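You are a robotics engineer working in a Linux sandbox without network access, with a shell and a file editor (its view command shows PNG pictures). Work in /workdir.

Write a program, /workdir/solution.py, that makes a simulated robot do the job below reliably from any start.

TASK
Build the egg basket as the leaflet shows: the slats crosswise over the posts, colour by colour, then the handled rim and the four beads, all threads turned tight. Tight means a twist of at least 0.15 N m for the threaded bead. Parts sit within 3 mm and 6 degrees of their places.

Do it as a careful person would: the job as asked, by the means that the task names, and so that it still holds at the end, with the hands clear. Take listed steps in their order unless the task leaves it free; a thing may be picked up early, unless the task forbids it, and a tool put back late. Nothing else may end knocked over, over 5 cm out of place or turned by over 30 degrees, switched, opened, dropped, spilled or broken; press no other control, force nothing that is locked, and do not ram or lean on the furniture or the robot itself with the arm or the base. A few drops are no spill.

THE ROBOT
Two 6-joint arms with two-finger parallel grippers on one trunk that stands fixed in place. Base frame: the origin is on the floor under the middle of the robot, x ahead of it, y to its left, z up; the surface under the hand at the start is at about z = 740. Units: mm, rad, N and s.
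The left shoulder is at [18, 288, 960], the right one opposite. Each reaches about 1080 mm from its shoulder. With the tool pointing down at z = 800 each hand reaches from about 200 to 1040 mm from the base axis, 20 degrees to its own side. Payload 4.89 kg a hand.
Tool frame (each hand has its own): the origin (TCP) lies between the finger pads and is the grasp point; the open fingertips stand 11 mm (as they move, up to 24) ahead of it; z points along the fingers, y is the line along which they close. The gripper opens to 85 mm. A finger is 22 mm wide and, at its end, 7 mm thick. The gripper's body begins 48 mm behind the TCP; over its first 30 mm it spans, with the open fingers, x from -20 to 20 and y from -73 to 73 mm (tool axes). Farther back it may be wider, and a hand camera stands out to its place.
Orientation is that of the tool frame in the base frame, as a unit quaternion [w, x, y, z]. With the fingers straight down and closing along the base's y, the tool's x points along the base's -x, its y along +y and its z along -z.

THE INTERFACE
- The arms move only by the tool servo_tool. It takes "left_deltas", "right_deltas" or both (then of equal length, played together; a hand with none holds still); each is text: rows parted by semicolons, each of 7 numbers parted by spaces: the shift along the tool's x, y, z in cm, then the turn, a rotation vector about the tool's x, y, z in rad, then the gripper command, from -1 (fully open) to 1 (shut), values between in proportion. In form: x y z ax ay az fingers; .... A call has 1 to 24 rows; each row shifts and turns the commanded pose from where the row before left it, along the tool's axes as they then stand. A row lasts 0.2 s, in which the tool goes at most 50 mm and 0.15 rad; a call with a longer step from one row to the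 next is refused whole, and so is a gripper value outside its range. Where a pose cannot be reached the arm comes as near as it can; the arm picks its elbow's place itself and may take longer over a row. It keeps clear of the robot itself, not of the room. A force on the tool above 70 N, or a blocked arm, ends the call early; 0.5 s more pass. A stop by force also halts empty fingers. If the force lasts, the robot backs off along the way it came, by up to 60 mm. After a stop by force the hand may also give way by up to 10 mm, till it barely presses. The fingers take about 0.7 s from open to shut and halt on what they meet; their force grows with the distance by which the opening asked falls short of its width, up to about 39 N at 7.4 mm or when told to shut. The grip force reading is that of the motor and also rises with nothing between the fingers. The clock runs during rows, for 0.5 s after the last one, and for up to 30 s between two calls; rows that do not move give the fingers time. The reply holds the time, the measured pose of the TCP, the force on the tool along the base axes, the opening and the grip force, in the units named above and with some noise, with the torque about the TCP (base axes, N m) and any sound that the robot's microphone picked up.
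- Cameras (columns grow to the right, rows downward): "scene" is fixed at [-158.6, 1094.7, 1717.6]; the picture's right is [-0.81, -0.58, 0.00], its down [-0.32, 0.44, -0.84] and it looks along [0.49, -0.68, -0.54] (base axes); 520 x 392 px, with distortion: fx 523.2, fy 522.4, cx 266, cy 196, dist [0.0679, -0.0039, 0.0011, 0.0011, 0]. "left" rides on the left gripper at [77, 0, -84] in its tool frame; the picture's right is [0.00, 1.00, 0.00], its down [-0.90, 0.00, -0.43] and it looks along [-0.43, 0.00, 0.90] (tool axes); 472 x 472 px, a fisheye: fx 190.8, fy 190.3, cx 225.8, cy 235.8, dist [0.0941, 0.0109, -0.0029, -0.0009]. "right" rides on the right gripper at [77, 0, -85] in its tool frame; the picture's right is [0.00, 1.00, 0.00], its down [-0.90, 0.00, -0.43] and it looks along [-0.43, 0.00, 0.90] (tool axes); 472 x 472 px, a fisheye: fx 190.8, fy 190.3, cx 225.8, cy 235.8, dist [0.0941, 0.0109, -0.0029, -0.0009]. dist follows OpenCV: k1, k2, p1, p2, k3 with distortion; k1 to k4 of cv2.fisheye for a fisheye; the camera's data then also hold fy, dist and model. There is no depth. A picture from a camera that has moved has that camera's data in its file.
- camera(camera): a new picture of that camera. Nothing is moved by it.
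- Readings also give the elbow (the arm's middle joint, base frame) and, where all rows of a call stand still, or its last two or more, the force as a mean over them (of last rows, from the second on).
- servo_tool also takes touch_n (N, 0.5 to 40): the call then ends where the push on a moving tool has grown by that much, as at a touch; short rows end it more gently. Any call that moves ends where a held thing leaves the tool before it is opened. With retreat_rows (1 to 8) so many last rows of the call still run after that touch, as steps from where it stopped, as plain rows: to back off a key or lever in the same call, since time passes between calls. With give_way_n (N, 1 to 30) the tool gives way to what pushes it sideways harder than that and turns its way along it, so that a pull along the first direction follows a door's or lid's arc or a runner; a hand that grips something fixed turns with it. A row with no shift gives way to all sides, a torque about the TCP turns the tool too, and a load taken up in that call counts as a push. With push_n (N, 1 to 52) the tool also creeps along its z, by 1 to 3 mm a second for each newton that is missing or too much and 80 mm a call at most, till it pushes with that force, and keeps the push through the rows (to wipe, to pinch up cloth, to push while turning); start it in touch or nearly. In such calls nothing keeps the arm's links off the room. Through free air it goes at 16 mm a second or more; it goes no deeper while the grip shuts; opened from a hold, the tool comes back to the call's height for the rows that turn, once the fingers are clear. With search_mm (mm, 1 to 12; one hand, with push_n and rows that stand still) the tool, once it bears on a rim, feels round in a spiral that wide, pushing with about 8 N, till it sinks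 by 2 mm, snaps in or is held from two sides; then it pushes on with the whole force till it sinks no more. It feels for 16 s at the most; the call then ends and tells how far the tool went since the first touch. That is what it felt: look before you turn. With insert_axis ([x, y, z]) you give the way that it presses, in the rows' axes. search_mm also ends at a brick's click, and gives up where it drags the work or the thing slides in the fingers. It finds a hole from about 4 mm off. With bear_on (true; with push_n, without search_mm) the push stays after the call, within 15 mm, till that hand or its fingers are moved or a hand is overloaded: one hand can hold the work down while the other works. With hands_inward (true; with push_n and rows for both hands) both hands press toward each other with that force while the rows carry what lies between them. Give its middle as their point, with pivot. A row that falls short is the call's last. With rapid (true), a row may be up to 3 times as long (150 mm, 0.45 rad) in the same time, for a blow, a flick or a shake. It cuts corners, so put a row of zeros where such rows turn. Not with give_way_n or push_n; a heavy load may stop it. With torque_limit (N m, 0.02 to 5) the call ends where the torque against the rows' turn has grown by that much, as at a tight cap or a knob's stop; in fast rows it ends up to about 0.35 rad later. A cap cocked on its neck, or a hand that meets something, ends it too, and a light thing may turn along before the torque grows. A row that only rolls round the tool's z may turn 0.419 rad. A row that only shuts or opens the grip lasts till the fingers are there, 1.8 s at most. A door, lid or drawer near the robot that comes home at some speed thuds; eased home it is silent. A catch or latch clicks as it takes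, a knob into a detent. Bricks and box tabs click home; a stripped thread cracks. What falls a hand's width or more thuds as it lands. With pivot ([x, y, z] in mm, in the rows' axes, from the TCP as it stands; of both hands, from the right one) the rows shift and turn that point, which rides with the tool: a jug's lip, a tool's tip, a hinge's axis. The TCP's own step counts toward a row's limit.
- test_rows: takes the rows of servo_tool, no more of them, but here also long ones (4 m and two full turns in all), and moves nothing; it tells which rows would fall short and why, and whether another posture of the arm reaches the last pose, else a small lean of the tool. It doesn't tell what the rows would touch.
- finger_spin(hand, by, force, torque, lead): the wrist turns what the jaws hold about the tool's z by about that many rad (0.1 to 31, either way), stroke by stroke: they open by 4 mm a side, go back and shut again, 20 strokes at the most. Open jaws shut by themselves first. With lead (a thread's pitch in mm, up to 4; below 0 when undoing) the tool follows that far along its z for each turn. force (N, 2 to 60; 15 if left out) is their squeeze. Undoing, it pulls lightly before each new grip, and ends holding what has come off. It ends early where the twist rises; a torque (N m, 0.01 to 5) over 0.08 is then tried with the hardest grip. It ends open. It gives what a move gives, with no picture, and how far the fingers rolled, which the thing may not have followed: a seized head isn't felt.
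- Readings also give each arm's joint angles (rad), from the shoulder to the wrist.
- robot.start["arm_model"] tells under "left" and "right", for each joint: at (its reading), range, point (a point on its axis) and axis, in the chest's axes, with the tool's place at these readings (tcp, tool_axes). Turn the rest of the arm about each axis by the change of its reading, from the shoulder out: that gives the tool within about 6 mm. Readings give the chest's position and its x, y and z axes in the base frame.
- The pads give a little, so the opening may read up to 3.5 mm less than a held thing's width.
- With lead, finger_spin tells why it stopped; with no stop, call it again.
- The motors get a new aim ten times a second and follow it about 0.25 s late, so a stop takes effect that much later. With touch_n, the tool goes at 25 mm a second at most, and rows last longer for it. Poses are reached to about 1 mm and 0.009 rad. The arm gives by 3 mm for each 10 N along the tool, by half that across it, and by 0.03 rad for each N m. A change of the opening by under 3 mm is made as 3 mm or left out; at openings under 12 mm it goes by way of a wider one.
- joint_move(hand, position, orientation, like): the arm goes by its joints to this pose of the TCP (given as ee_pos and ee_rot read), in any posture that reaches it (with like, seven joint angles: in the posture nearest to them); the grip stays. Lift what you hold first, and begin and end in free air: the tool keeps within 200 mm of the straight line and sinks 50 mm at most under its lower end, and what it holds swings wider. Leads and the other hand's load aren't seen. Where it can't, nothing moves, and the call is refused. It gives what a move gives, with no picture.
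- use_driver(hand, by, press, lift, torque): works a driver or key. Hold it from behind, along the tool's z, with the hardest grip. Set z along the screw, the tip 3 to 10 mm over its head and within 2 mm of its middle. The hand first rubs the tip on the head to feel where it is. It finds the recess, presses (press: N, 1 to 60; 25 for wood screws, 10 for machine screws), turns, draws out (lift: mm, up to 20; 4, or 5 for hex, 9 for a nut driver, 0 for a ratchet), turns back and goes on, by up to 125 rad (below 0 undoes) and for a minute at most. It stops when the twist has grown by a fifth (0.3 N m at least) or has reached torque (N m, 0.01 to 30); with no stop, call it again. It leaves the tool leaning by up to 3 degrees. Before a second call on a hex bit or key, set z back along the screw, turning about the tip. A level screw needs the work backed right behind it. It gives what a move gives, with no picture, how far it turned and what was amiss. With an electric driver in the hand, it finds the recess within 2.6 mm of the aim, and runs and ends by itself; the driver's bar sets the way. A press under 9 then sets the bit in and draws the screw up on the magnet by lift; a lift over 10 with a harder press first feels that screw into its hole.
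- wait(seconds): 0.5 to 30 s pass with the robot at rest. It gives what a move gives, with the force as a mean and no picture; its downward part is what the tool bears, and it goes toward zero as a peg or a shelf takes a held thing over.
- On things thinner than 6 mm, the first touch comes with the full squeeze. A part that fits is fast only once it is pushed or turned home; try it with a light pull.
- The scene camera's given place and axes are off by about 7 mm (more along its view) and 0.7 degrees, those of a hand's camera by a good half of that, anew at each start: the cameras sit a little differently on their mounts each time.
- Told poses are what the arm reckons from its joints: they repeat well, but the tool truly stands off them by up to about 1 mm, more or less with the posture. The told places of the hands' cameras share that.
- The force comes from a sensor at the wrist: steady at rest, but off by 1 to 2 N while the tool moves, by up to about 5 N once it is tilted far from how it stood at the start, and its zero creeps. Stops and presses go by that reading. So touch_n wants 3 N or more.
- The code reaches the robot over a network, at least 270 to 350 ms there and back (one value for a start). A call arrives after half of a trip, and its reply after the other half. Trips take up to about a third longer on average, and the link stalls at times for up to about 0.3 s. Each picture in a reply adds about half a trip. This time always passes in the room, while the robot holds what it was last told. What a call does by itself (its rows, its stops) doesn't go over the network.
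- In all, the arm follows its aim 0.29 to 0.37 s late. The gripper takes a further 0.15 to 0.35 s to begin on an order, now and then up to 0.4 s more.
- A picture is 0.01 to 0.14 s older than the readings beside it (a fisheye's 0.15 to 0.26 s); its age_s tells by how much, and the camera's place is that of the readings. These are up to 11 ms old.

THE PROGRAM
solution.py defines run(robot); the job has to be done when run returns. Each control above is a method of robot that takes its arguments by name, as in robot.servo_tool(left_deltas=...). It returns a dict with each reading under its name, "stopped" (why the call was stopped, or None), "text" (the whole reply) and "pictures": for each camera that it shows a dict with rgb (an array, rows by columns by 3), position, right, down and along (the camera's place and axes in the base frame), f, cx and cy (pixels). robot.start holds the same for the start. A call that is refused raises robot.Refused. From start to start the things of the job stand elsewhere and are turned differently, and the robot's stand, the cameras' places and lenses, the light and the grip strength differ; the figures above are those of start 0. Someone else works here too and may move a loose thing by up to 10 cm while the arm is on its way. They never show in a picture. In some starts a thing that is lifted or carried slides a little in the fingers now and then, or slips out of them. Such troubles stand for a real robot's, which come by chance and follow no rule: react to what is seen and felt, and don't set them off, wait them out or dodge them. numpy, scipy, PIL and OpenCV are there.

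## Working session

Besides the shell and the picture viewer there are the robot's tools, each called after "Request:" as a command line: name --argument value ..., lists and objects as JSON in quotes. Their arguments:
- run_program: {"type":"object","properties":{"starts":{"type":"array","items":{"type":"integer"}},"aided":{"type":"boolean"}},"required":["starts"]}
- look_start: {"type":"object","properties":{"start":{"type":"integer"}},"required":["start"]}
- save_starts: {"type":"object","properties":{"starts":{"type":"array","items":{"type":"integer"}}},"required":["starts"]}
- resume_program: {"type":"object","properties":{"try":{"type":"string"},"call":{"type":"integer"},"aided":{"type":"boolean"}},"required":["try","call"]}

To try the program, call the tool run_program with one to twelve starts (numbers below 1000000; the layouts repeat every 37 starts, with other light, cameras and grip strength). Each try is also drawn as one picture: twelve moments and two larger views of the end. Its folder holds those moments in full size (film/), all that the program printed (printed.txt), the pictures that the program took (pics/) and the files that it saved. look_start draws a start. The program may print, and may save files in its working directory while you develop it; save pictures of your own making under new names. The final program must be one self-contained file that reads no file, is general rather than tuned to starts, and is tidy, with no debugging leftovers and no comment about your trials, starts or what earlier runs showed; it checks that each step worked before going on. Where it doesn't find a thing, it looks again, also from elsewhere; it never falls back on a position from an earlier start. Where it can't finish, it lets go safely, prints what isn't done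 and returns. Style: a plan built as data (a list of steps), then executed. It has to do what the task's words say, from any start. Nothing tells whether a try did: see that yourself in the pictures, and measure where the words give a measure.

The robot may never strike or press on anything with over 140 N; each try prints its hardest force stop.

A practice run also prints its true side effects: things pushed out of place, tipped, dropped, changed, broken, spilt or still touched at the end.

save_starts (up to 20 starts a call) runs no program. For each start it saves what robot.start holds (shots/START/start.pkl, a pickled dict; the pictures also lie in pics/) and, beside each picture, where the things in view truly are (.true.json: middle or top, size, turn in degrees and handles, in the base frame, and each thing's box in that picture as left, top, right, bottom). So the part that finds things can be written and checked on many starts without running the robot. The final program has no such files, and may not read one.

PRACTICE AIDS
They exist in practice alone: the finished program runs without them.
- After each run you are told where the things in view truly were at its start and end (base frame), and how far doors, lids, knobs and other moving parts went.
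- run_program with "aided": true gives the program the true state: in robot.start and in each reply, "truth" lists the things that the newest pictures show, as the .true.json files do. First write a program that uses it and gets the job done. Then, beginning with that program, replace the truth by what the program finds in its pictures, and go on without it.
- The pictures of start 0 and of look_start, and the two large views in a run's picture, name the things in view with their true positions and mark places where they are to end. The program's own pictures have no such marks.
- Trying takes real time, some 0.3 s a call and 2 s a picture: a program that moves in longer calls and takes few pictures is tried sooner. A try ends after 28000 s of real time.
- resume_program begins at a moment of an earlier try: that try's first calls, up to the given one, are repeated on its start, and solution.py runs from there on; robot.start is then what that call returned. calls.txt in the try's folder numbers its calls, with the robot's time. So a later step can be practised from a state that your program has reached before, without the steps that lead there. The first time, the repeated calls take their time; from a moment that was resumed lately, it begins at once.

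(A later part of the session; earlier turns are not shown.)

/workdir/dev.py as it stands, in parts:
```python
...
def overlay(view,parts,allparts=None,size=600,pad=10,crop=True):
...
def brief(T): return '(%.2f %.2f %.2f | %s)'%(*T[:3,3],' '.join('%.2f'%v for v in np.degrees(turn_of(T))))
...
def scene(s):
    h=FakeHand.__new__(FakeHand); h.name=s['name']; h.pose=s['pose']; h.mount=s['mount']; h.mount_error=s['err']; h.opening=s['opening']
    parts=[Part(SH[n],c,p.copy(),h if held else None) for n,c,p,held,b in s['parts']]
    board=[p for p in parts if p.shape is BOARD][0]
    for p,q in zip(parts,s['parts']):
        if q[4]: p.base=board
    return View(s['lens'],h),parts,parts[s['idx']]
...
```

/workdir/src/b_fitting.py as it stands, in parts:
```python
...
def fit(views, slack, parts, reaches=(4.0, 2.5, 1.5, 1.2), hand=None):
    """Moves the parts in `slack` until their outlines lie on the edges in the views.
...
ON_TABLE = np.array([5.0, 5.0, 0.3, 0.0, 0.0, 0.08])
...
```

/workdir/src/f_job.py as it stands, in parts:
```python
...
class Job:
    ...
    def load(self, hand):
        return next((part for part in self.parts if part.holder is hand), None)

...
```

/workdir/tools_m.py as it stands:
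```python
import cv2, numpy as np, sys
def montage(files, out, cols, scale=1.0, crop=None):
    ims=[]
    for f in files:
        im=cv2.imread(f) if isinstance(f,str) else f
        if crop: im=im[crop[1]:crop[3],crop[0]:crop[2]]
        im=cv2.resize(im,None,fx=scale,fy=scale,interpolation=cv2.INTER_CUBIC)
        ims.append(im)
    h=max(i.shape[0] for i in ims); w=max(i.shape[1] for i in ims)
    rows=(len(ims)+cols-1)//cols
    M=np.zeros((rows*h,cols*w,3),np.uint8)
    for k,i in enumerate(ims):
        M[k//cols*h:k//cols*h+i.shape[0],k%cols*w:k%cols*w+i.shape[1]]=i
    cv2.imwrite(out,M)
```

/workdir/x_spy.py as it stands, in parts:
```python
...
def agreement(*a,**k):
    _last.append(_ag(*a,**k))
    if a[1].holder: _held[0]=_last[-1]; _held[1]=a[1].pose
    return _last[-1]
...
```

```bash
cd /workdir && sed -n 1,420p src/f_job.py
```

```text
# ---------------------------------------------------------------- the job

NOMINAL_TABLE = 740.0
KIT = [(SLAT, "green", 2), (SLAT, "yellow", 2), (SLAT, "pink", 2), (RIM, "white", 1), (BEAD, "blue", 4)]
SURVEY_POSES = [(600, 250, 260, 0.0), (760, 330, 320, 0.45), (720, 50, 320, 0.45)]  # x, y, height, lean
CALIBRATION_POSES = [(-50, 50, 210, 1.0), (0, 0, 125, 1.8), (0, 0, 125, 0.0), (0, 0, 125, -1.8), (50, -50, 210, -1.0)]
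WIDE_REACHES = (6.0, 4.0, 2.5, 1.5, 1.2)
NUDGES = [(0, 0), (8, 0), (-8, 0), (0, 8), (0, -8)]
AGREES = defaultdict(lambda: 0.65, {BEAD: 0.5})  # the share of its outline that a view must show of a part
WORK_PLACE = np.array([580.0, 0.0])
IN_HAND = {SLAT: np.array([3, 1, 2, 0.02, 0.05, 0.02]), RIM: np.array([3, 1, 2, 0.02, 0.05, 0.02]),
           BEAD: np.array([2.0, 1, 0, 0, 0, 0])}
SEATED = {SLAT: 5.0, RIM: 3.5, BEAD: 1.5}  # a part that stops higher over its seat has missed
SEARCH = [(0, 0), (0, 0), (1.2, 0), (-1.2, 0), (0, 1.2), (0, -1.2), (1.6, 1.6), (-1.6, -1.6), (1.6, -1.6), (-1.6, 1.6)]

THREAD = 6.0           # a bead's thread catches this far above its seat, and sinks 1 mm a turn
STROKE = 1.245         # the roll that the handle leaves room for
BEAD_OPENING = 34.0
SNUG = 0.16            # N m: ends the quick strokes
TIGHT = 0.15           # N m


def stroke_yaw(seat):
    """The tool's yaw, in the board's frame, at which a stroke on this seat's bead begins."""
    x, y = np.sign(seat[:2, 3])
    return y * np.radians(90 - 20 * x) + PI + STROKE / 2


class Job:
    def __init__(self, robot):
        self.robot = robot
        self.left, self.right = self.hands = [Hand(robot, name) for name in ("left", "right")]
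        self.table = Table(NOMINAL_TABLE)
        self.board = None
        self.views = []
        self.surveys = 0
        self.awaited = None
        self.turns = defaultdict(float)
        self.tight = set()

    @property
    def parts(self):
        return self.table.parts

    def seated(self):
        return [part for part in self.parts if part.base is not None]

    def loose(self):
        return [part for part in self.parts if part.base is None and part is not self.board]

    def is_mounted(self, wanted):
        return any(part.colour == wanted.colour and apart(part.pose, wanted.pose) < 5 for part in self.seated())

    def lacks(self, colour, count):
        return sum(part.colour == colour for part in self.parts) < count

    def load(self, hand):
        return next((part for part in self.parts if part.holder is hand), None)

    # ------------------------------------------------------------ getting about

    def overhead(self, hand, tool):
        """The pose, raised until the gripper and its load pass over everything.

        A bead would roll far after a fall, so it is kept as low as the things near it allow.
        """
        load = self.load(hand)
        shape, points = load and load.shape, carry(tool, gripper_points(0.0))
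        if load is not None:
            points = np.vstack([points, carry(load.place(tool), shape.points)])
        if shape is BEAD:
            tops = self.table.relief(points)
        else:
            tops = self.table.obstacles()[:, 2].max(initial=self.table.height + (STUD_TOP if shape is RIM else RIM_HEIGHT))
        margin = 26 if shape is SLAT else 14  # a slat may tip in the fingers
        return raised(tool, max(0.0, (tops + margin - points[:, 2]).max()))

    def rise(self, hand):
        need = self.overhead(hand, hand.aim)[2, 3] - hand.aim[2, 3]
        if need > 3:
            clear = raised(hand.aim, 3.0) if self.load(hand) else backed(hand.aim, min(need, 60.0))
            hand.go(clear, self.overhead(hand, clear), pace=20.0)

    def park(self, hand):
        rest = pointing_down(520, 480 * hand.side, self.table.height + 250)
        if hand.mismatch(rest) > 10:
            self.rise(hand)
            hand.go(rest)

    def travel(self, hand, tool, opening=None, alone=True):
        """Brings the hand to a place high over this pose, with the other hand out of the way."""
        if alone:
            self.park(self.right if hand is self.left else self.left)
        self.rise(hand)
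        load = self.load(hand)
        way = hand.path(hand.aim, tool, 25.0) if load and load.shape is BEAD else [tool]
        heights = maximum_filter1d([self.overhead(hand, pose)[2, 3] for pose in way], 5, mode="nearest")
        hand.go(*[raised(pose, height - pose[2, 3]) for pose, height in zip(way, heights)], opening=opening, rest=3)

    # ------------------------------------------------------------ seeing

    def survey(self):
        """Takes pictures of the whole table, from other places each time."""
        shift = np.array([(0, 0), (-70, 60), (30, -50), (-40, -40)][self.surveys % 4])
        yaw = (0.0, 0.4, -0.4)[self.surveys % 3]
        self.surveys += 1
        self.views = []
        for hand in self.hands:
            for x, y, height, lean in SURVEY_POSES:
                tool = pointing_down(x + shift[0], (y + shift[1]) * hand.side, self.table.height + height,
                                     yaw * hand.side, lean)
                self.travel(hand, tool, OPEN)
                self.views.append(hand.look())

    def sketch_parts(self):
        """Places the parts roughly, by their colours alone."""
        survey = Survey(self.views, self.table.height)
        self.table.parts = [Part(shape, colour, pose) for shape, colour, count in [(BOARD, "wood", 1), *KIT]
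                            for pose in survey.candidates([(shape, colour, np.eye(4))], PI * (shape is not BEAD),
                                                          count, 0.5)]
        self.table.foreign = survey.foreign(self.parts)

    def views_round(self, point, distance, count):
        for hand, tool in self.table.viewpoints(self.hands, point, distance, count):
            self.travel(hand, tool, OPEN)
            if hand.mismatch(tool) > 8:
                hand.go(tool, touch_n=5, rest=3)
            yield hand.look()

    def best_fit(self, views, part, poses, least, enough=1.0):
        """Fits a resting part to the views, starting from each pose in turn.

        Tells whether the views show it; if not, the part keeps its pose.
        """
        best_share, best_pose = least, part.pose
        for pose in poses:
            part.pose = pose
            fit(views, {part: ON_TABLE}, self.parts, WIDE_REACHES)
            share = agreement(views, part, self.parts)
            if share > best_share:
                best_share, best_pose = share, raised(part.pose, pose[2, 3] - part.pose[2, 3])
            if share > enough:
                break
        part.pose = best_pose
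        return best_share > least

    def track(self, views, part):
        """Measures a part anew near its known place."""
        return self.best_fit(views, part, [frame((x, y, 0)) @ part.pose for x, y in NUDGES], AGREES[part.shape], 0.82)

    def find_parts(self):
        survey = Survey(self.views, self.table.height)
        self.table.parts = self.seated()
        self.find_board(survey)
        if self.awaited and not self.is_mounted(self.awaited) and agreement(self.views, self.awaited, self.parts) > 0.7:
            self.parts.append(self.awaited)
        for shape, colour, count in KIT:
            for pose in survey.candidates([(shape, colour, np.eye(4))], PI * (shape is not BEAD), count + 2):
                part = Part(shape, colour, pose)
                poses = [pose, pose @ flat(0, 0, 0, PI / 2)] if shape is RIM else [pose]
                if (self.lacks(colour, count) and BOARD.gap(self.board.pose, pose[:2, 3]) > 0
                        and self.best_fit(self.views, part, poses, AGREES[shape] + 0.12)):
                    self.parts.append(part)
        for shape, colour, count in KIT:
            if self.lacks(colour, count):
                self.find_stray(survey, shape, colour)
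        self.table.foreign = survey.foreign(self.parts)

    def find_board(self, survey):
        pieces = [(BOARD, "wood", np.eye(4))] + [(part.shape, part.colour, part.pose) for part in self.seated()]
        known = self.board is not None
        self.board = self.board or Part(BOARD, "wood", np.eye(4))
        self.parts.append(self.board)
        if known and self.track(self.views, self.board):
            return
        poses = survey.candidates(pieces, PI if self.seated() else PI / 2, 3, 0.15) + known * [self.board.pose]
        if not self.best_fit(self.views, self.board, poses, 0.5):
            raise Trouble("the floor board is not to be seen")
        if not self.seated() and survey.grain_is_crosswise(self.board.pose):
            self.board.pose = self.board.pose @ flat(0, 0, 0, PI / 2)

    def find_stray(self, survey, shape, colour):
        """Looks from close by for a part that may lie tipped over or on top of something."""
        known = list(self.parts)
        self.parts.append(Part(shape, colour, survey.stray_pose(shape, colour, known, self.table.foreign)))
        views = list(self.views_round(self.parts[-1].middle(), 190.0, 4))
        self.table.parts = known
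        if not views:
            return
        rough = Survey(views, self.table.height).stray_pose(shape, colour, known, self.table.foreign)
        found = [Part(shape, colour, rough @ flat(0, 0, 0, yaw)) for yaw in (0, PI / 2)]
        if shape is SLAT:  # its colour alone does not tell how far it has rolled
            _, pitch, yaw = Rotation.from_matrix(rough[:3, :3]).as_euler("xyz")
            found = [Part(form, colour, form.tipped(found[0].middle(), yaw, pitch, roll))
                     for form, roll in product((SLAT, SLAT_ON_EDGE), (0.0, 0.5, -0.5))]
        for part in found:
            fit(views, {part: ASTRAY * np.repeat([1, shape is not BEAD], 3)}, known, WIDE_REACHES)
        part = max(found, key=lambda part: agreement(views, part, known))
        if agreement(views, part, known) > 0.5:
            if not self.table.is_astray(part):
                part.pose = flat(*part.pose[:2, 3], self.table.height, yaw_of(part.pose))
            self.parts.append(part)

    def examine(self, bead):
        """Finds out from close by which way up a bead lies: by its hole, or else by its outline."""
        views, lead = [], 0.0
        for view in self.views_round(bead.middle(), 45.0, 3):
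            views.append(view)
            if not self.track(views, bead):
                raise Trouble(f"the {bead} is not where it was")
            middle, upright = bead.middle(), bead.pose
            hole = hole_direction(view, middle)
            if hole is not None:
                bead.pose = BEAD.tipped(middle, np.arctan2(-hole[1], -hole[0]), PI if hole[2] > 0.7 else PI / 2)
                return
            lying = [BEAD.tipped(middle + 0.8 * UP, yaw, PI / 2) for yaw in np.arange(12) * PI / 6]
            hiding_hole = [pose for pose in lying
                           if all(pose[:3, 2] @ unit(middle - seen.camera[:3, 3]) < 0.5 for seen in views)]
            lead = agreement(views, bead, self.parts, 0.6)
            self.best_fit(views, bead, hiding_hole, 0.0)
            lead -= agreement(views, bead, self.parts, 0.6)
            bead.pose, other = upright, bead.pose
            if lead > 0.08:
                break
        if lead < 0:
            bead.pose = other

    def confirm(self, hand, part):
        if not self.track([hand.look()], part):
            raise Trouble(f"the {part} is not where it was")

    # ------------------------------------------------------------ taking and leaving

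    def take(self, transfer):
        hand, part, grasp = transfer.hand, transfer.part, transfer.grasp
        part.pose = transfer.start
        self.travel(hand, backed(part.pose @ grasp.tool, 60), grasp.opening)
        self.confirm(hand, part)
        hand.go(*[backed(part.pose @ grasp.tool, by) for by in (60, 35)], touch_n=5, rest=3)
        self.confirm(hand, part)
        hand.go(*[backed(part.pose @ grasp.tool, by) for by in (25, 0)], touch_n=5)
        hand.grip(0)
        if not -4.0 < hand.opening - grasp.width < 3.5:
            raise Trouble(f"the fingers closed to {hand.opening} mm on the {part}")
        part.pose, part.holder = inverse(hand.pose) @ part.pose, hand
        self.rise(hand)

    def let_go(self, hand, part, pose, base=None):
        hand.grip(hand.opening + 15)
        part.pose, part.holder, part.base = pose, None, base
        self.rise(hand)

    def set_down(self, hand, part, goal):
        tool = goal @ inverse(part.pose)
        self.travel(hand, tool)
        for _ in range(2):
            hand.move(raised(tool, -8), touch_n=5, pace=5.0)
            if hand.pose[2, 3] < tool[2, 3] + 4:
                break
        self.check_load(hand, part)
        self.let_go(hand, part, goal)

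    def check_load(self, hand, part):
        if hand.opening < 3.0:
            raise Trouble(f"the {part} slipped out of the fingers")

    def handy_places(self, part, hands, home=None):
        """Free places, near the part or near home, where these hands can take it from straight above."""
        reach = np.min([length(GRID - hand.shoulder[:2]) for hand in hands], axis=0)
        allowed = (reach < 820) & (GRID[..., 0] > 440) & (np.abs(GRID[..., 1]) < 380)
        return self.table.free_places(part, allowed, home or part.place()[:2, 3], [yaw_of(part.place())], 55.0)

    def relocate(self, part, places, turns=UPRIGHT):
        """Moves a part to one of the places; tells whether a hand could."""
        for place in places[:30:3]:
            transfer = self.table.best_transfer(self.hands, part, resting_poses(part.shape, place, turns), MOVE)
            if transfer is not None:
                self.take(transfer)
                self.set_down(transfer.hand, part, transfer.goal)
                if part.shape is SLAT_ON_EDGE:
                    part.shape, part.pose = SLAT, place
                self.confirm(transfer.hand, part)
                return True
        return False

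    def drag_out(self, part):
        """Slides a slat that the fingers cannot get round into the open; tells whether a hand could."""
        transfer = self.table.best_transfer(self.hands, part, alike_poses(part.shape, part.pose), DRAG)
        if transfer is None:
            return False
        hand, tool, shift = transfer.hand, transfer.start @ transfer.grasp.tool, frame(self.table.way_out(part))
        self.travel(hand, tool, 0.0)
        hand.go(raised(tool, 5), touch_n=5)
        hand.move(raised(tool, -8), touch_n=4, pace=2.0)
        hand.move(shift @ hand.aim, push_n=6, pace=4.0)
        self.rise(hand)
        hand.grip(OPEN)
        part.pose = shift @ part.pose
        self.confirm(hand, part)
        return True

    def set_right(self, part):
        """Lays a stray part flat on the table, or turns it part of the way there."""
        places = self.handy_places(part, self.hands, (580.0, np.copysign(280.0, part.pose[1, 3])))
        if any(self.relocate(part, places, turns) for turns in RIGHTING[part.shape]) or self.drag_out(part):
            return
        if part.shape is BEAD:
            part.pose = BEAD.tipped(part.middle())
            if self.relocate(part, places):
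                return
        raise Trouble(f"neither hand can get at the stray {part}")

    def recover(self):
        """Empties and clears both hands, then takes stock of the table anew."""
        self.free_hands()
        self.survey()
        if self.board is None:
            self.sketch_parts()
        else:
            self.find_parts()

    def free_hands(self):
        for hand in self.hands:
            part = self.load(hand)
            if part is not None:
                hand.grip(0)
                if hand.opening < 3.0:
                    self.parts.remove(part)
                else:
                    place = self.handy_places(part, [hand])[0]
                    self.set_down(hand, part, place)
            elif hand.asked < hand.opening + 1:
                hand.grip(hand.opening + 10)
        for hand in self.hands:
            self.rise(hand)
            hand.go(raised(hand.aim, max(0.0, self.table.height + 210 - hand.aim[2, 3])), pace=20.0)

    # ------------------------------------------------------------ the steps

    def look_round(self):
        self.survey()
        self.sketch_parts()

    def feel_table(self):
        hand = self.left
        spot = self.handy_places(Part(BEAD, "", flat(*WORK_PLACE, 0)), [hand])[0]
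        tool = pointing_down(*spot[:2, 3], self.table.height + fingertip(0.0))
        self.travel(hand, tool, 0.0)
        hand.go(raised(tool, 40), touch_n=5)
        if not hand.move(raised(tool, -40), touch_n=4, pace=3.0):
            raise Trouble("the fingers did not meet the table")
        height = hand.pose[2, 3] - fingertip(0.0)
        self.rise(hand)
        for part in self.parts:
            part.pose = raised(part.pose, height - self.table.height)
        self.table.height = height

    def calibrate(self, hand):
        """Finds how the hand's camera really sits, from views all round a slat."""
        slats = [part for part in self.parts if part.shape is SLAT]
        if not slats:
            raise Trouble("no slat is to be seen")
        centre = min(slats, key=lambda slat: length(slat.pose[:2, 3] - (620, 200 * hand.side)))
        heading = hand.heading(centre.pose @ DOWN)
        views = []
        for x, y, height, yaw in CALIBRATION_POSES:
            self.travel(hand, frame((x, y, height)) @ pointing_down(*centre.pose[:3, 3], heading + yaw), OPEN)
            views.append(hand.look())
        near = {part: ON_TABLE for part in self.parts
                if part.shape in (SLAT, BOARD) and apart(part.pose, centre.pose) < 220}
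        far_views = [view for view in self.views if view.hand is hand] + [views[0], views[-1]]
        fit(far_views, near, self.parts, (6.0, 4.0, 2.5), hand)
        fit(views, near, self.parts, (6.0, 4.0, 2.5, 1.5, 1.2, 1.2), hand)
        if agreement(views, centre, self.parts) < 0.65:
            hand.mount_error = np.zeros(6)
            raise Trouble(f"the {hand.name} camera's views do not agree")

    def place_board(self):
        """Sets the board square to the robot, where both hands can work on it."""
        board, offset = self.board, GRID - WORK_PLACE
        board.pose = min(alike_poses(BOARD, board.pose), key=lambda pose: abs(yaw_of(pose)))
        if abs(yaw_of(board.pose)) > 0.25 or (np.abs(board.pose[:2, 3] - WORK_PLACE) > (140, 100)).any():
            allowed = (np.abs(offset) < (125, 90)).all(-1)
            if not self.relocate(board, self.table.free_places(board, allowed, WORK_PLACE, [0.0, 0.18, -0.18], 40.0)):
                raise Trouble("neither hand can move the floor board")
            board.pose = min(alike_poses(BOARD, board.pose), key=lambda pose: abs(yaw_of(pose)))

    def mount(self, shape, colour, seat):
        """Takes a loose part of this kind and puts it over the posts, unless one has dropped there."""
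        self.awaited = Part(shape, colour, raised(seat, THREAD * (shape is BEAD)), base=self.board)
        if self.is_mounted(self.awaited):
            return
        if shape is BEAD:
            seats = [seat @ flat(0, 0, 0, stroke_yaw(seat) - share * STROKE) for share in (0, 0.3, 0.6)]
        else:
            seats = alike_poses(shape, seat)
        transfer = self.make_ready(shape, colour, [self.board.pose @ pose for pose in seats])
        seat = inverse(self.board.pose) @ transfer.goal
        self.take(transfer)
        self.put_on(transfer.hand, transfer.part, seat)
        self.check_seated(transfer.hand, transfer.part)

    def make_ready(self, shape, colour, goals):
        """Sets stray parts right and brings a part of this kind within reach; returns the way to take it to a goal."""
        for _ in range(8):
            strays = list(filter(self.table.is_astray, self.loose()))
            if strays:
                self.set_right(max(strays, key=lambda part: part.middle()[2]))
                continue
            loose = [part for part in self.loose() if part.colour == colour]
            if not loose:
                raise Trouble(f"no {colour} {shape.name} is to be seen")
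            transfers = [self.table.best_transfer(self.hands, part, goals, MOUNT) for part in loose]
            transfer = min(filter(None, transfers), key=lambda transfer: transfer.cost, default=None)
            if transfer is None:
                loose.sort(key=lambda part: apart(part.pose, self.board.pose))
                if not (any(self.relocate(part, self.handy_places(part, self.hands)) for part in loose)
                        or any(map(self.drag_out, loose))):
```

```bash
cd /workdir && sed -n 421,900p src/f_job.py
```

```text
                    break
                continue
            if shape is BEAD:
                self.examine(transfer.part)
            if not self.table.is_astray(transfer.part):
                return transfer
        raise Trouble(f"neither hand can take a {colour} {shape.name}")

    def sight(self, hand, part, with_board=True):
        """Measures the held part and the basket in one picture."""
        view, held = hand.look(), part.pose
        fit([view], {part: IN_HAND[part.shape]}, self.parts)
        share, slide = agreement([view], part, self.parts), abs(part.pose[0, 3] - held[0, 3])
        if (share < 0.45 or slide > 1.0) if part.shape is BEAD else share < 0.7:
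            part.pose = held
            raise Trouble(f"the {part} has slid in the fingers")
        if with_board and not self.track([view], self.board):
            raise Trouble("the basket is not where it was")

    def put_on(self, hand, part, seat):
        studs = STUD_TOP - seat[2, 3]
        home = THREAD if part.shape is BEAD else 0.0

        def tool(height, shift=(0, 0)):
            return frame((*shift, height)) @ self.board.pose @ seat @ inverse(part.pose)

        def height_now():
            return part.place()[2, 3] - (self.board.pose @ seat)[2, 3]

        # Straight over the basket the rim would hide it, and a bead could fall in.
        aside = (0, {SLAT: 0, RIM: 150 * hand.side, BEAD: np.copysign(35, seat[1, 3])}[part.shape])
        hover = studs + (12 if part.shape is BEAD else 26)
        self.travel(hand, tool(0, aside))
        hand.go(tool(hover, aside), touch_n=5, rest=3)
        self.sight(hand, part)
        if part.shape is RIM:
            hand.go(tool(hover), pace=25.0)
        hand.go(tool(hover), tool(studs + 6), touch_n=5 if part.shape is not RIM else 8, rest=3)
        self.sight(hand, part, part.shape is SLAT)
        height = studs + 4
        for shift in SEARCH:
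            hand.go(tool(height, shift), pace=4.0)
            hand.move(tool(home - 2.5, shift), touch_n=5, pace=2.0 if part.shape is BEAD else 4.0)
            self.check_load(hand, part)
            if height_now() < home + SEATED[part.shape]:
                break
            height = height_now() + 2.0
            hand.go(raised(hand.aim, 2.0), pace=4.0, rest=3)
            if height > studs:
                self.sight(hand, part, part.shape is SLAT)
        else:
            raise Trouble(f"the {part} does not go over the posts")
        if part.shape is BEAD:
            hand.go(tool(home - 1.5, shift), rolled(tool(home - 1.5, shift), 0.4))
        self.let_go(hand, part, raised(seat, home), self.board)

    def check_seated(self, hand, part):
        for shift in ((0, 0, 0), (-60, 60 * hand.side, 20)):
            hand.go(frame(shift) @ hand.aim)
            view = hand.look()
            self.track([view], self.board)
            if agreement([view], part, self.parts) > 0.45:
                return
        self.parts.remove(part)
        raise Trouble(f"the {part} is not on its seat")

    def screw_down(self, seats):
        """Turns two opposite beads tight, one with each hand, so that each hand steadies the basket for the other."""
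        beads, starts = {}, {}
        for hand, seat in zip(self.hands, seats):
            beads[hand] = min(self.seated(), key=lambda part: length(part.pose[:3, 3] - seat[:3, 3]))
            grasp = raised(seat, 1.0) @ flat(0, 0, 0, stroke_yaw(seat)) @ GRASPS[BEAD][0].tool
            self.travel(hand, self.board.pose @ grasp, BEAD_OPENING + 6, alone=hand is self.left)
            hand.go(raised(self.board.pose @ grasp, 45), touch_n=5, rest=3)
            self.confirm(hand, self.board)
            starts[hand] = self.board.pose @ grasp
            hand.go(raised(starts[hand], 30), starts[hand], touch_n=5)
        for hand in self.hands:
            self.regrip(hand, starts[hand])
        while loose := [hand for hand in self.hands if beads[hand] not in self.tight]:
            snug = self.spin(loose, beads, starts)
            for hand in loose if snug else ():
                self.regrip(hand, starts[hand])
            for hand in snug:
                if self.tighten(hand, starts[hand]):
                    self.tight.add(beads[hand])
                    beads[hand].pose[2, 3] = BEAD_SEAT
        play({hand: [(hand.aim, BEAD_OPENING + 4)] for hand in self.hands})
        for hand in self.hands:
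            self.rise(hand)

    def regrip(self, hand, start):
        if hand.mismatch(start) > 3:
            hand.grip(BEAD_OPENING)
            hand.go(start)
        hand.grip(0)
        if not 22.0 < hand.opening < 28.0:
            raise Trouble(f"the {hand.name} hand does not hold its bead")

    def spin(self, hands, beads, starts):
        """Gives each of these hands' beads three quick strokes; returns the hands whose bead may be snug."""
        thirds = [(third, 0.0) for third in range(4)] + [(3 - third, BEAD_OPENING) for third in range(4)]
        stop = play({hand: 3 * [(rolled(starts[hand], STROKE * third / 3), opening) for third, opening in thirds]
                     for hand in hands}, torque_limit=SNUG) or ""
        if stop and "torque" not in stop:
            raise Trouble(f"the strokes were stopped: {stop}")
        for bead in map(beads.get, hands):
            self.turns[bead] += (1.5 if stop else 3) * STROKE / (2 * PI)
            bead.pose[2, 3] = BEAD_SEAT + max(0.0, THREAD - self.turns[bead])
            if self.turns[bead] > THREAD + 4:
                self.turns[bead] = 0.0
                raise Trouble("a bead turns without getting tight")
        return [hand for hand in hands if hand.name in stop or self.turns[beads[hand]] > THREAD + 1]

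    def tighten(self, hand, start):
        """Turns the bead on in small steps and reads the twist at rest after each; tells whether it is tight.

        The arm may spring back after a step, so a low reading says little and only high ones count.
        """
        twists = []
        for _ in range(3):
            for step in range(1, 11):
                hand.go(*[rolled(start, STROKE * (step - rest) / 10) for rest in (0.5, 0)])
                twists.append(hand.torque[2])
                if twists[-1] > TIGHT + 0.07 or sum(twist > TIGHT + 0.02 for twist in twists) >= 3:
                    return True
                if step == 5 and max(twists) < 0.06:
                    break
            self.regrip(hand, start)
            if max(twists) < 0.06:
                break
        return False

    def check_basket(self):
        """Looks at the finished basket from both sides."""
        views = []
        for hand, x in product(self.hands, (60, -20)):
            tool = self.board.pose @ pointing_down(x, 60 * hand.side, 0, -hand.side * 1.0)
            self.travel(hand, tool, OPEN)
            views.append(hand.look())
        if not self.track(views, self.board):
            raise Trouble("the basket is not where it was")
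        for bead in self.tight:
            fit(views, {bead: np.array([0, 0, 4.0, 0, 0, 0])}, self.parts)
            if agreement(views, bead, self.parts) < 0.45 or bead.pose[2, 3] > BEAD_SEAT + 3.0:
                raise Trouble("a bead is not down on the rim")

    # ------------------------------------------------------------ running the plan

    def carry_out(self, step, tries=12):
        for attempt in range(tries):
            self.table.variety = 0.5 * max(0, attempt - 2)
            try:
                if attempt:
                    self.recover()
                step.action(*step.arguments)
                return True
            except (Trouble, self.robot.Refused) as trouble:
                print(f"{step.name}: {trouble}")
        return False

    def withdraw(self):
        for action in (self.free_hands, lambda: self.park(self.left), lambda: self.park(self.right)):
            try:
                action()
            except (Trouble, self.robot.Refused) as trouble:
                print(f"clearing the hands: {trouble}")


@dataclass
class Step:
    name: str
    action: object
    arguments: tuple = ()


def make_plan(job):
    plan = [Step("look over the table", job.look_round), Step("feel the table's height", job.feel_table)]
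    plan += [Step(f"check the {hand.name} camera", job.calibrate, (hand,)) for hand in job.hands]
    plan += [Step("find the parts", job.find_parts), Step("set the floor board in place", job.place_board)]
    for (layer, colour), (which, side) in product(enumerate(("green", "yellow", "pink")), (("first", 1), ("second", -1))):
        seat = flat(0, 0, BOARD_TOP + layer * SLAT_HEIGHT, layer % 2 * PI / 2) @ flat(0, side * POST, 0)
        plan.append(Step(f"lay the {which} {colour} slat", job.mount, (SLAT, colour, seat)))
    plan.append(Step("put on the handled rim", job.mount, (RIM, "white", flat(0, 0, BOARD_TOP + 3 * SLAT_HEIGHT))))
    corners = {"near left": (-POST, POST), "far right": (POST, -POST),
               "far left": (POST, POST), "near right": (-POST, -POST)}
    seats = {name: flat(x, y, BEAD_SEAT) for name, (x, y) in corners.items()}
    plan += [Step(f"start the {name} bead", job.mount, (BEAD, "blue", seat)) for name, seat in seats.items()]
    plan += [Step(f"tighten the {left} and {right} beads", job.screw_down, ((seats[left], seats[right]),))
             for left, right in (("near left", "far right"), ("far left", "near right"))]
    return plan + [Step("check the finished basket", job.check_basket)]


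def run(robot):
    job = Job(robot)
    plan = make_plan(job)
    for index, step in enumerate(plan):
        if not job.carry_out(step):
            print("Not done: " + "; ".join(rest.name for rest in plan[index:]))
            break
    else:
        print("The basket is built and all four beads are tight.")
    job.withdraw()
```

```bash
cd /workdir && cat dev.py collect2.py replay.py x_spy.py e2.py faults.txt build.sh ed.py; ps aux | grep python | head
```

```text
import os
os.environ['OMP_NUM_THREADS']='1'; os.environ['OPENBLAS_NUM_THREADS']='1'
import glob, pickle, json, time
_src=''.join(open(f).read() for f in sorted(glob.glob('/workdir/src/*.py')))
exec(compile(_src,'core','exec'))
from tools_m import montage
class FakeHand:
    def __init__(s,name,start):
        s.name=name; q=start[name+'_ee_rot']
        s.pose=frame(start[name+'_ee_pos'],Rotation.from_quat([*q[1:],q[0]]).as_rotvec())
        s.mount=inverse(s.pose)@camera_pose(start['pictures'][name]); s.mount_error=np.zeros(6); s.opening=85.
def overlay(view,parts,allparts=None,size=600,pad=10,crop=True):
    uv=[];ok=[]
    for p in parts:
        m=Match(view,p,allparts or parts,1.5)
        if m.count: uv.append(m.pixels(m.points)); ok.append((m.clarity>0)&(abs(m.misses())<.8))
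    rgb=np.ascontiguousarray(np.asarray(view.lens['rgb'])[...,::-1])
    if not uv: return cv2.resize(cv2.rotate(rgb,cv2.ROTATE_180),(size,size))
    uv=np.vstack(uv); ok=np.concatenate(ok)
    c=(uv.max(0)+uv.min(0))/2; h=(uv.max(0)-uv.min(0)).max()/2+pad
    if not crop: c=np.array([236,236.]); h=236
    S=size/2/h
    im=cv2.warpAffine(rgb,np.array([[-S,0,size/2+S*c[0]],[0,-S,size/2+S*c[1]]]),(size,size),flags=cv2.INTER_CUBIC)
    for u,k in zip(size/2-S*(uv-c),ok): cv2.circle(im,tuple(int(round(v)) for v in u),2,(255,0,0) if k else (0,0,255),-1)
    return im
def brief(T): return '(%.2f %.2f %.2f | %s)'%(*T[:3,3],' '.join('%.2f'%v for v in np.degrees(turn_of(T))))
SH={s.name:s for s in(BOARD,SLAT,RIM,BEAD)}
def scene(s):
    h=FakeHand.__new__(FakeHand); h.name=s['name']; h.pose=s['pose']; h.mount=s['mount']; h.mount_error=s['err']; h.opening=s['opening']
    parts=[Part(SH[n],c,p.copy(),h if held else None) for n,c,p,held,b in s['parts']]
    board=[p for p in parts if p.shape is BOARD][0]
    for p,q in zip(parts,s['parts']):
        if q[4]: p.base=board
    return View(s['lens'],h),parts,parts[s['idx']]
def snaps(pat='*'):
    return [s for f in sorted(glob.glob(f'/workdir/tmp/snap_{pat}.pkl')) for s in pickle.load(open(f,'rb'))]
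# snapshots of every single-view track() of the board, with the pose before and after
from replay import *
import sys,inspect
def collect(run):
    out=[]; patched=[]; cur=[0]
    src=open(f'/workdir/runs/{run}/solution.py').read()
    def hook(ns,job,n):
        cur[0]=n
        if not patched:
            patched.append(1); J=ns['Job']; f=J.track
            def g(self,views,part,*a):
                snap=None
                if len(views)==1 and part is self.board:
                    v=views[0]; h=v.hand; P=[p for p in self.parts if p.holder in(None,h)]
                    snap=dict(run=run,call=cur[0]+1,ctx=inspect.stack()[1].function,lens=dict(v.lens),name=h.name,mount=h.mount,err=h.mount_error.copy(),opening=h.opening,pose=h.pose,
                      parts=[(p.shape.name,p.colour,p.pose.copy(),p.holder is h,p.base is not None) for p in P],idx=P.index(part))
                r=f(self,views,part,*a)
                if snap: snap['share']=r; snap['after']=part.pose.copy(); out.append(snap)
                return r
            J.track=g
            if 'FAULTS=' in src:
                ns['length_']=ns['length']; ns['pickle']=pickle; ns['diag']=lambda *a:None; ns['brief']=lambda *a:''
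                code=src[src.index('FAULTS='):].replace("open('/workdir/faults.txt')","open('/workdir/tmp/faults_%s.txt')"%run[:3]); exec(code,ns)
                co=J.carry_out
                def c2(j,step,*a): j.step=step.name; return co(j,step,*a)
                J.carry_out=c2; job.step=''
    import io,contextlib
    with contextlib.redirect_stdout(io.StringIO()):
        try: replay(run,10**6,hook)
        except AssertionError as e: print(e,file=sys.stderr)
    pickle.dump(out,open(f'tmp/snap2_{run}.pkl','wb')); print(run,len(out))
for r in sys.argv[1:]: collect(r)
"""replay(run, upto) -> (ns, job): re-runs the run's own solution on its log; views seen are in ns['SEEN'][call]"""
import os
os.environ['OMP_NUM_THREADS']='1'; os.environ['OPENBLAS_NUM_THREADS']='1'
import pickle, glob, numpy as np, cv2
from PIL import Image
from tools_m import montage
class Halt(BaseException): pass
def replay(run,upto,hook=None,src=None):
    d=f'/workdir/runs/{run}'
    code=src or open(d+'/solution.py').read().split('import pickle, traceback')[0]
    import types,sys
    m=types.ModuleType('sol'); sys.modules['sol']=m; ns=m.__dict__; exec(compile(code,'sol','exec'),ns)
    log,_=pickle.load(open(d+'/log2.pkl','rb')); start=pickle.load(open(d+'/start.pkl','rb'))
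    files=[f for f in sorted(glob.glob(d+'/pics/*.png')) if not os.path.basename(f).startswith('000')]
    class R:
        class Refused(Exception): pass
        def __init__(s): s.start=start; s.n=0; s.k=0
        def __getattr__(s,name):
            def f(**k):
                if hook: hook(ns,job,s.n)
                if s.n>=upto or s.n>=len(log): raise Halt()
                n,kk,c=log[s.n]; s.n+=1
                assert n==name,(s.n,n,name)
                for cam,p in c['pictures'].items():
                    p['rgb']=np.array(Image.open(files[s.k]).convert('RGB')); assert cam in files[s.k]; s.k+=1
                return c
            return f
    r=R(); job=ns['Job'](r); ns['SEEN']={}
    look=ns['Hand'].look
    def lk(h):
        v=look(h); ns['SEEN'][r.n]=v; return v
    ns['Hand'].look=lk
    try:
        for st in ns['make_plan'](job):
            if not job.carry_out(st): break
    except Halt: pass
    return ns,job
def overlay(ns,view,parts,allparts=None,size=600,pad=10,crop=True):
    uv=[];ok=[]
    for p in parts:
        m=ns['Match'](view,p,allparts or parts,1.5)
        if m.count: uv.append(m.pixels(m.points)); ok.append((m.clarity>0)&(abs(m.misses())<.8))
    rgb=np.ascontiguousarray(np.asarray(view.lens['rgb'])[...,::-1])
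    if not uv: return cv2.resize(cv2.rotate(rgb,cv2.ROTATE_180),(size,size))
    uv=np.vstack(uv); ok=np.concatenate(ok)
    c=(uv.max(0)+uv.min(0))/2; h=(uv.max(0)-uv.min(0)).max()/2+pad
    if not crop: c=np.array([236,236.]); h=236
    S=size/2/h
    im=cv2.warpAffine(rgb,np.array([[-S,0,size/2+S*c[0]],[0,-S,size/2+S*c[1]]]),(size,size),flags=cv2.INTER_CUBIC)
    for u,k in zip(size/2-S*(uv-c),ok): cv2.circle(im,tuple(int(round(v)) for v in u),2,(255,0,0) if k else (0,0,255),-1)
    return im


import pickle, traceback
_D=open('diag.txt','w'); _R=[None]
def brief(T): return '(%.1f %.1f %.1f|%s)'%(*T[:3,3],' '.join('%.1f'%v for v in np.degrees(turn_of(T))))
def diag(*a): print('[%d %.0f]'%(len(_R[0].log),_R[0].t),*a,file=_D,flush=True)
class Spy:
    def __init__(s,robot): s.r=robot; s.start=robot.start; s.Refused=robot.Refused; s.log=[]; s.t=0; _R[0]=s; s.states={}
    def __getattr__(s,n):
        f=getattr(s.r,n)
        def g(**k):
            o=f(**k); s.t=o.get('t',s.t)
            c=dict(o); c['pictures']={a:{x:y for x,y in p.items() if x!='rgb'} for a,p in o.get('pictures',{}).items()}
            s.log.append((n,k,c))
            if o.get('stopped'): diag('  stop',o['stopped'].split(';')[0][11:].replace('the force on the tool changed by as much as was asked','TOUCH').replace('the torque grew by the amount asked','TORQUE'))
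            extra=[l for l in o['text'].split('\n') if l and not l.startswith(('left','right','chest','t:','stopped','taken'))]
            if extra: diag('  TEXT',extra)
            return o
        return g
def _wrap(name,after):
    f=getattr(Job,name)
    def g(self,*a,**k):
        try: r=f(self,*a,**k)
        except Trouble as e:
            if not getattr(e,'told',0): e.told=1; diag('TROUBLE in',name,':',e,*(('%.2f'%_held[0],brief(_held[1])) if 'slid' in str(e) else ()))
            raise
        m=after(self,r,*a)
        if m: diag(' ',name,m)
        return r
    setattr(Job,name,g)
_ag=agreement; _last=[0]
def agreement(*a,**k):
    _last.append(_ag(*a,**k))
    if a[1].holder: _held[0]=_last[-1]; _held[1]=a[1].pose
    return _last[-1]
_held=[0,np.eye(4)]
_tr=Job.track
def _track(j,v,p):
    n=len(_last); r=_tr(j,v,p); diag('  track',p,r,np.round(_last[n:],2),brief(p.pose)); return r
Job.track=_track
_wrap('find_parts',lambda j,r: ' '.join('%s(%.0f %.0f)'%(p.colour[:2],*p.pose[:2,3]) for p in j.parts if p.base is None)+' ag '+' '.join('%.2f'%_ag(j.views,p,j.parts) for p in j.parts if p.base is None))
_wrap('sketch_parts',lambda j,r: str(len(j.parts)))
_wrap('feel_table',lambda j,r: '%.2f'%j.table.height)
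_wrap('calibrate',lambda j,r,h: '%s %.2f'%(' '.join('%.4g'%v for v in h.mount_error.round(4)),_last[-1]))
_wrap('take',lambda j,r,t: '%s %s w%.1f f%s in %s'%(t.hand.name,t.part,t.hand.opening,t.hand.force,brief(t.part.pose)))
_wrap('sight',lambda j,r,h,p,*a: '%s %.2f'%(brief(p.pose),_held[0]))
_wrap('check_seated',lambda j,r,h,p: '%.2f'%_last[-1])
_wrap('tighten',lambda j,r,h,s: '%s %s %s roll %.2f turns %s'%(h.name,r,[c[h.name+'_torque'][2] for n,k,c in _R[0].log[-14:] if k.get(h.name+'_deltas','').count(';')==3],turn_of(inverse(s)@h.pose)[2],np.round(list(j.turns.values()),1)))
_wrap('check_basket',lambda j,r: '%s %s'%([round(float(b.pose[2,3]),1) for b in j.tight],np.round(_last[-5:],2)))
_wrap('find_stray',lambda j,r,s,sh,c: '%s %s ag %s'%(c,(j.parts[-1].shape is SLAT_ON_EDGE,brief(j.parts[-1].pose)) if j.parts[-1].colour==c else None,np.round(_last[-7:],2)))
_wrap('examine',lambda j,r,b: '%s lean %.0f ag %s'%(b.middle().round(),np.degrees(lean_of(b.pose)),np.round([_last[-1]],2)))
for _n in('set_right','make_ready','put_on','set_down','screw_down','mount','relocate','place_board','recover','survey'): _wrap(_n,lambda *a:None)
_lg=Job.let_go
def _let_go(j,h,p,pose,base=None):
    diag('  let_go',p,'off',brief(inverse(pose if base is None else base.pose@pose)@p.place()),h.force); _lg(j,h,p,pose,base)
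Job.let_go=_let_go
def _state(j):
    P=j.parts
    return dict(err=[h.mount_error for h in j.hands],aim=[h.aim for h in j.hands],asked=[h.asked for h in j.hands],height=j.table.height,foreign=None if j.table.foreign is None else j.table.foreign.astype(np.float16),
        parts=[(p.shape.name,p.colour,p.pose.copy(),p.base is not None,j.turns.get(p)) for p in P],surveys=j.surveys,board=j.board is not None)
_co=Job.carry_out
def _carry_out(j,step,*a):
    diag('STEP',step.name); j.step=step.name; _R[0].states[len(_R[0].log)]=(step.name,_state(j))
    if STOP_AT and step.name.startswith(STOP_AT): return False
    return _co(j,step,*a)
Job.carry_out=_carry_out
STOP_AT=None
_run=run
def run(robot):
    robot=Spy(robot)
    if RESUME: return _resume(robot)
    pickle.dump({k:v for k,v in robot.start.items()},open('start.pkl','wb'))
    try: _run(robot)
    except Exception: diag(traceback.format_exc()); raise
    finally: pickle.dump((robot.log,robot.states),open('log2.pkl','wb'))

RESUME=EXPERIMENT=None
def _resume(robot):
    d='/workdir/runs/'+RESUME[0]; robot.start=pickle.load(open(d+'/start.pkl','rb')); name,st=pickle.load(open(d+'/log2.pkl','rb'))[1][RESUME[1]]
    j=Job(robot); o=robot.wait(seconds=.5)
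    for h,e,a,k in zip(j.hands,st['err'],st['aim'],st['asked']): h.note(o); h.aim=a; h.asked=k; h.mount_error=e
    j.table.height=st['height']; j.table.foreign=st['foreign'].astype(float); j.surveys=st['surveys']
    sh={x.name:x for x in(BOARD,SLAT,RIM,BEAD)}
    j.table.parts=[Part(sh[n],c,p) for n,c,p,b,t in st['parts']]; j.board=[p for p in j.parts if p.shape is BOARD][0]
    for p,q in zip(j.parts,st['parts']):
        if q[3]: p.base=j.board
        if q[4] is not None: j.turns[p]=q[4]
    plan=make_plan(j); plan=plan[[x.name for x in plan].index(name):]
    try:
        if EXPERIMENT and not EXPERIMENT(j): return
        for step in plan:
            if not j.carry_out(step): break
        j.withdraw()
    except Exception: diag(traceback.format_exc()); raise
    finally: pickle.dump((robot.log,robot.states),open('log2.pkl','wb'))
STOP_AT=None
FAULTS=eval(open('/workdir/faults.txt').read())
_po=Job.put_on
def _put_on(j,h,p,seat):
    if not hasattr(j,'faults'):
        key=[n for n in FAULTS if length(np.array(pickle.load(open(f'/workdir/shots/{n}/start.pkl','rb'))['left_ee_pos'])-j.robot.start['left_ee_pos'])<2]
        j.faults=list(FAULTS[key[0]]) if key else []
    f=next((f for f in j.faults if f[0] in j.step),None)
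    if f is None: return _po(j,h,p,seat)
    j.faults.remove(f); _,where,(x,y,z),(yaw,pitch,roll)=f; T=j.table.height
    if where=='seat':
        out=np.sign(seat[:2,3]) if p.shape is BEAD else np.sign(np.round(seat[:2,3]))
        if p.shape is BEAD: base=j.board.pose@frame((*(out*(x,y)),STUD_TOP+z-seat[2,3]))@seat
        elif p.shape is RIM: base=j.board.pose@frame((x,y*h.side,STUD_TOP+z-seat[2,3]))@seat
        else: base=j.board.pose@frame((*(out*y),STUD_TOP+z-seat[2,3]))@seat@flat(x,0,0)
    elif where=='part':
        o=min([q for q in j.loose() if q is not p and q.shape is not RIM],key=lambda q:length(q.pose[:2,3]-(680,150*h.side)))
        base=flat(*o.pose[:2,3],T+z,wrap(yaw_of(o.pose)+yaw-yaw_of(p.place()),PI)+yaw_of(p.place()))@flat(x,y,0); yaw=0
    else: base=raised(j.handy_places(p,[h],(650+x,250*h.side+y))[0],z)
    goal=base@p.shape.tipped(p.shape.middle,yaw,pitch,roll); tool=goal@inverse(p.pose)
    j.travel(h,tool); h.go(tool,pace=15); diag('FAULT',f,brief(goal)); h.grip(h.opening+22); h.go(backed(h.aim,35),pace=10); h.grip(0)
    raise Trouble('injected')
Job.put_on=_put_on
{1:[('first yellow','seat',(6,0,8),(0,0,0)),('second pink','seat',(0,-52,26),(.5,0,0)),('rim','part',(52,0,70),(0,0,0)),('near left','seat',(3,3,6),(0,0,0)),('far left','seat',(0,15,12),(0,0,0))],
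 2:[('second green','seat',(0,1.5,26),(0,0,0)),('second yellow','seat',(0,-15,26),(0,0,0)),('first pink','seat',(0,-8,26),(0,0,0)),('rim','seat',(0,75,26),(0,0,0))],
 3:[('first green','seat',(0,0,26),(0,.2,0)),('second pink','seat',(0,-10,26),(0,0,0)),('far right','seat',(.3,0,6),(0,0,0)),('near right','seat',(0,0,1),(0,0,0))],
 4:[('first yellow','seat',(0,-30,50),(.8,0,0)),('second pink','seat',(2,0,6),(0,0,0)),('rim','seat',(0,30,26),(0,0,0)),('far left','seat',(-1.5,-1.5,6),(0,0,0))],
 5:[('second yellow','seat',(0,40,60),(1.2,0,0)),('first pink','seat',(0,2.5,6),(0,0,0)),('rim','seat',(1.5,1,26),(0,0,0)),('near left','seat',(0,6,12),(0,0,0))],
 7:[('first pink','seat',(40,0,26),(0,0,0)),('rim','seat',(0,110,26),(0,0,0)),('far right','seat',(0,-8,12),(0,0,0))]}
#!/bin/bash
# usage: build.sh [extra.py]   (extra overrides run)
cd /workdir; cat src/*.py $1 > solution.py; python3 -c "import ast;ast.parse(open('solution.py').read())"
def sub(s,a,b,n=1):
    assert s.count(a)>=1,a
    return s.replace(a,b) if n==0 else s.replace(a,b,n)
def between(s,a,b): return s[s.index(a):s.index(b,s.index(a))]
class F:
    def __init__(f,k):
        import glob; f.p=glob.glob(f'/workdir/src/{k}_*.py')[0] if len(k)==1 else k
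    def __enter__(f): f.s=open(f.p).read(); return f
    def __exit__(f,t,*a):
        if t is None: open(f.p,'w').write(f.s)
    def sub(f,a,b,n=1): f.s=sub(f.s,a,b,n)
    def span(f,a,b,new): f.s=sub(f.s,between(f.s,a,b),new)
agent     4700  0.0  0.0   4320  2652 ?        S    20:53   0:00 grep python
```

```bash
cd /workdir && cat > t14.py <<'EOF'
from dev import *
import sys
for r in sys.argv[1:]:
    S=pickle.load(open(f'tmp/snap2_{r}.pkl','rb'))
    print(r)
    for s in S:
        held=[p[0] for p in s['parts'] if p[3]]
        nb=sum(p[0]=='bead' and p[4] for p in s['parts'])
        if any(p[0]=='rim' and p[4] for p in s['parts']):
            b=s['parts'][s['idx']][2]
            print(s['call'],s['ctx'],s['name'],held,nb,s['share'],brief(b),'->',brief(s['after']))
EOF
python3 t14.py 017_start7 017_start4
```

```text
017_start7
303 check_seated left [] 0 True (539.39 -76.42 739.96 | 0.00 0.00 1.31) -> (538.87 -77.14 739.96 | 0.00 0.00 1.26)
318 sight right ['bead'] 0 True (538.87 -77.14 739.96 | 0.00 0.00 1.26) -> (549.69 -76.10 739.96 | 0.00 0.00 1.83)
350 check_seated right [] 1 True (549.69 -76.10 739.96 | 0.00 0.00 1.83) -> (536.88 -75.59 739.96 | 0.00 0.00 1.87)
352 check_seated right [] 1 True (536.88 -75.59 739.96 | 0.00 0.00 1.87) -> (536.55 -75.44 739.96 | 0.00 0.00 2.06)
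409 sight right ['bead'] 0 True (536.81 -75.70 739.96 | 0.00 0.00 1.99) -> (538.46 -75.62 739.96 | 0.00 0.00 2.47)
418 check_seated right [] 1 True (538.46 -75.62 739.96 | 0.00 0.00 2.47) -> (537.20 -75.68 739.96 | 0.00 0.00 2.02)
467 sight right ['bead'] 1 False (537.64 -76.02 739.96 | 0.00 0.00 2.03) -> (537.64 -76.02 739.96 | 0.00 0.00 2.03)
512 sight right ['bead'] 1 False (538.00 -76.07 739.96 | 0.00 0.00 2.11) -> (538.00 -76.07 739.96 | 0.00 0.00 2.11)
585 sight right ['bead'] 1 False (537.78 -76.06 739.96 | 0.00 0.00 2.01) -> (537.78 -76.06 739.96 | 0.00 0.00 2.01)
625 sight right ['bead'] 1 True (538.00 -76.22 739.96 | 0.00 0.00 2.21) -> (537.82 -75.65 739.96 | 0.00 0.00 2.02)
638 check_seated right [] 2 True (537.82 -75.65 739.96 | 0.00 0.00 2.02) -> (538.21 -76.52 739.96 | 0.00 0.00 2.05)
652 sight right ['bead'] 2 True (538.21 -76.52 739.96 | 0.00 0.00 2.05) -> (538.27 -76.58 739.96 | 0.00 0.00 2.46)
661 check_seated right [] 3 True (538.27 -76.58 739.96 | 0.00 0.00 2.46) -> (537.79 -76.27 739.96 | 0.00 0.00 2.27)
675 sight right ['bead'] 3 True (537.79 -76.27 739.96 | 0.00 0.00 2.27) -> (538.20 -76.61 739.96 | 0.00 0.00 2.09)
684 check_seated right [] 4 True (538.20 -76.61 739.96 | 0.00 0.00 2.09) -> (537.48 -77.28 739.96 | 0.00 0.00 2.17)
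688 confirm left [] 4 True (537.48 -77.28 739.96 | 0.00 0.00 2.17) -> (537.81 -77.31 739.96 | 0.00 0.00 2.56)
692 confirm right [] 4 True (537.81 -77.31 739.96 | 0.00 0.00 2.56) -> (537.78 -77.21 739.96 | 0.00 0.00 2.28)
728 confirm left [] 4 True (537.78 -77.21 739.96 | 0.00 0.00 2.28) -> (537.66 -77.24 739.96 | 0.00 0.00 1.53)
732 confirm right [] 4 True (537.66 -77.24 739.96 | 0.00 0.00 1.53) -> (537.06 -76.47 739.96 | 0.00 0.00 1.46)
017_start4
330 check_seated left [] 0 True (584.27 1.46 739.16 | 0.00 0.00 0.45) -> (583.65 1.05 739.16 | 0.00 0.00 0.19)
344 sight left ['bead'] 0 True (583.65 1.05 739.16 | 0.00 0.00 0.19) -> (594.31 1.45 739.16 | 0.00 0.00 0.14)
377 check_seated left [] 1 True (594.31 1.45 739.16 | 0.00 0.00 0.14) -> (581.17 2.29 739.16 | 0.00 0.00 1.49)
379 check_seated left [] 1 True (581.17 2.29 739.16 | 0.00 0.00 1.49) -> (580.71 3.10 739.16 | 0.00 0.00 2.18)
432 sight left ['bead'] 0 True (581.11 1.99 739.16 | 0.00 0.00 1.50) -> (581.06 3.84 739.16 | 0.00 0.00 0.96)
441 check_seated left [] 1 True (581.06 3.84 739.16 | 0.00 0.00 0.96) -> (580.29 4.90 739.16 | 0.00 0.00 1.03)
468 sight right ['bead'] 1 True (580.29 4.90 739.16 | 0.00 0.00 1.03) -> (579.85 4.14 739.16 | 0.00 0.00 0.88)
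484 check_seated right [] 2 True (579.85 4.14 739.16 | 0.00 0.00 0.88) -> (581.89 4.46 739.16 | 0.00 0.00 1.12)
652 sight left ['bead'] 2 True (582.02 4.84 739.16 | 0.00 0.00 1.13) -> (582.36 4.24 739.16 | 0.00 0.00 1.26)
661 check_seated left [] 3 True (582.36 4.24 739.16 | 0.00 0.00 1.26) -> (582.12 5.15 739.16 | 0.00 0.00 1.37)
688 sight right ['bead'] 3 True (582.12 5.15 739.16 | 0.00 0.00 1.37) -> (582.05 4.29 739.16 | 0.00 0.00 1.12)
705 check_seated right [] 4 True (582.05 4.29 739.16 | 0.00 0.00 1.12) -> (583.32 4.34 739.16 | 0.00 0.00 1.88)
709 confirm left [] 4 True (583.32 4.34 739.16 | 0.00 0.00 1.88) -> (583.20 4.87 739.16 | 0.00 0.00 1.71)
713 confirm right [] 4 True (583.20 4.87 739.16 | 0.00 0.00 1.71) -> (583.48 3.89 739.16 | 0.00 0.00 1.97)
752 confirm left [] 4 True (583.48 3.89 739.16 | 0.00 0.00 1.97) -> (583.28 4.66 739.16 | 0.00 0.00 1.00)
756 confirm right [] 4 True (583.28 4.66 739.16 | 0.00 0.00 1.00) -> (582.65 4.14 739.16 | 0.00 0.00 0.96)
```

```bash
cd /workdir && cat > t15.py <<'EOF'
from dev import *
import sys
ims=[]
for r,calls in (('017_start7',(318,467)),('017_start4',(344,))):
    S=pickle.load(open(f'tmp/snap2_{r}.pkl','rb'))
    for s in S:
        if s['call'] in calls:
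            v,parts,b=scene(s)
            grp=[b]+[p for p in parts if p.base is b]
            fit([v],{b:ON_TABLE},parts,(2.5,1.5,1.2)); print(s['call'],brief(b.pose),agreement([v],b,parts))
            ims.append(overlay(v,grp,parts,size=620))
            b.pose=s['after']; print(agreement([v],b,parts))
            ims.append(overlay(v,grp,parts,size=620))
cv2.imwrite('tmp/o.png',np.vstack([np.hstack(ims[0::2]),np.hstack(ims[1::2])]))
EOF
python3 t15.py
```

```text
318 (539.58 -76.39 739.92 | 0.00 0.00 1.84) 0.7227023100945852
0.7712808421028294
467 (537.69 -75.21 740.07 | 0.00 0.00 1.99) 0.5703987691356184
0.4142414552024854
344 (584.10 1.26 739.00 | 0.00 0.00 0.25) 0.7744195025845587
0.7108005127455838
```

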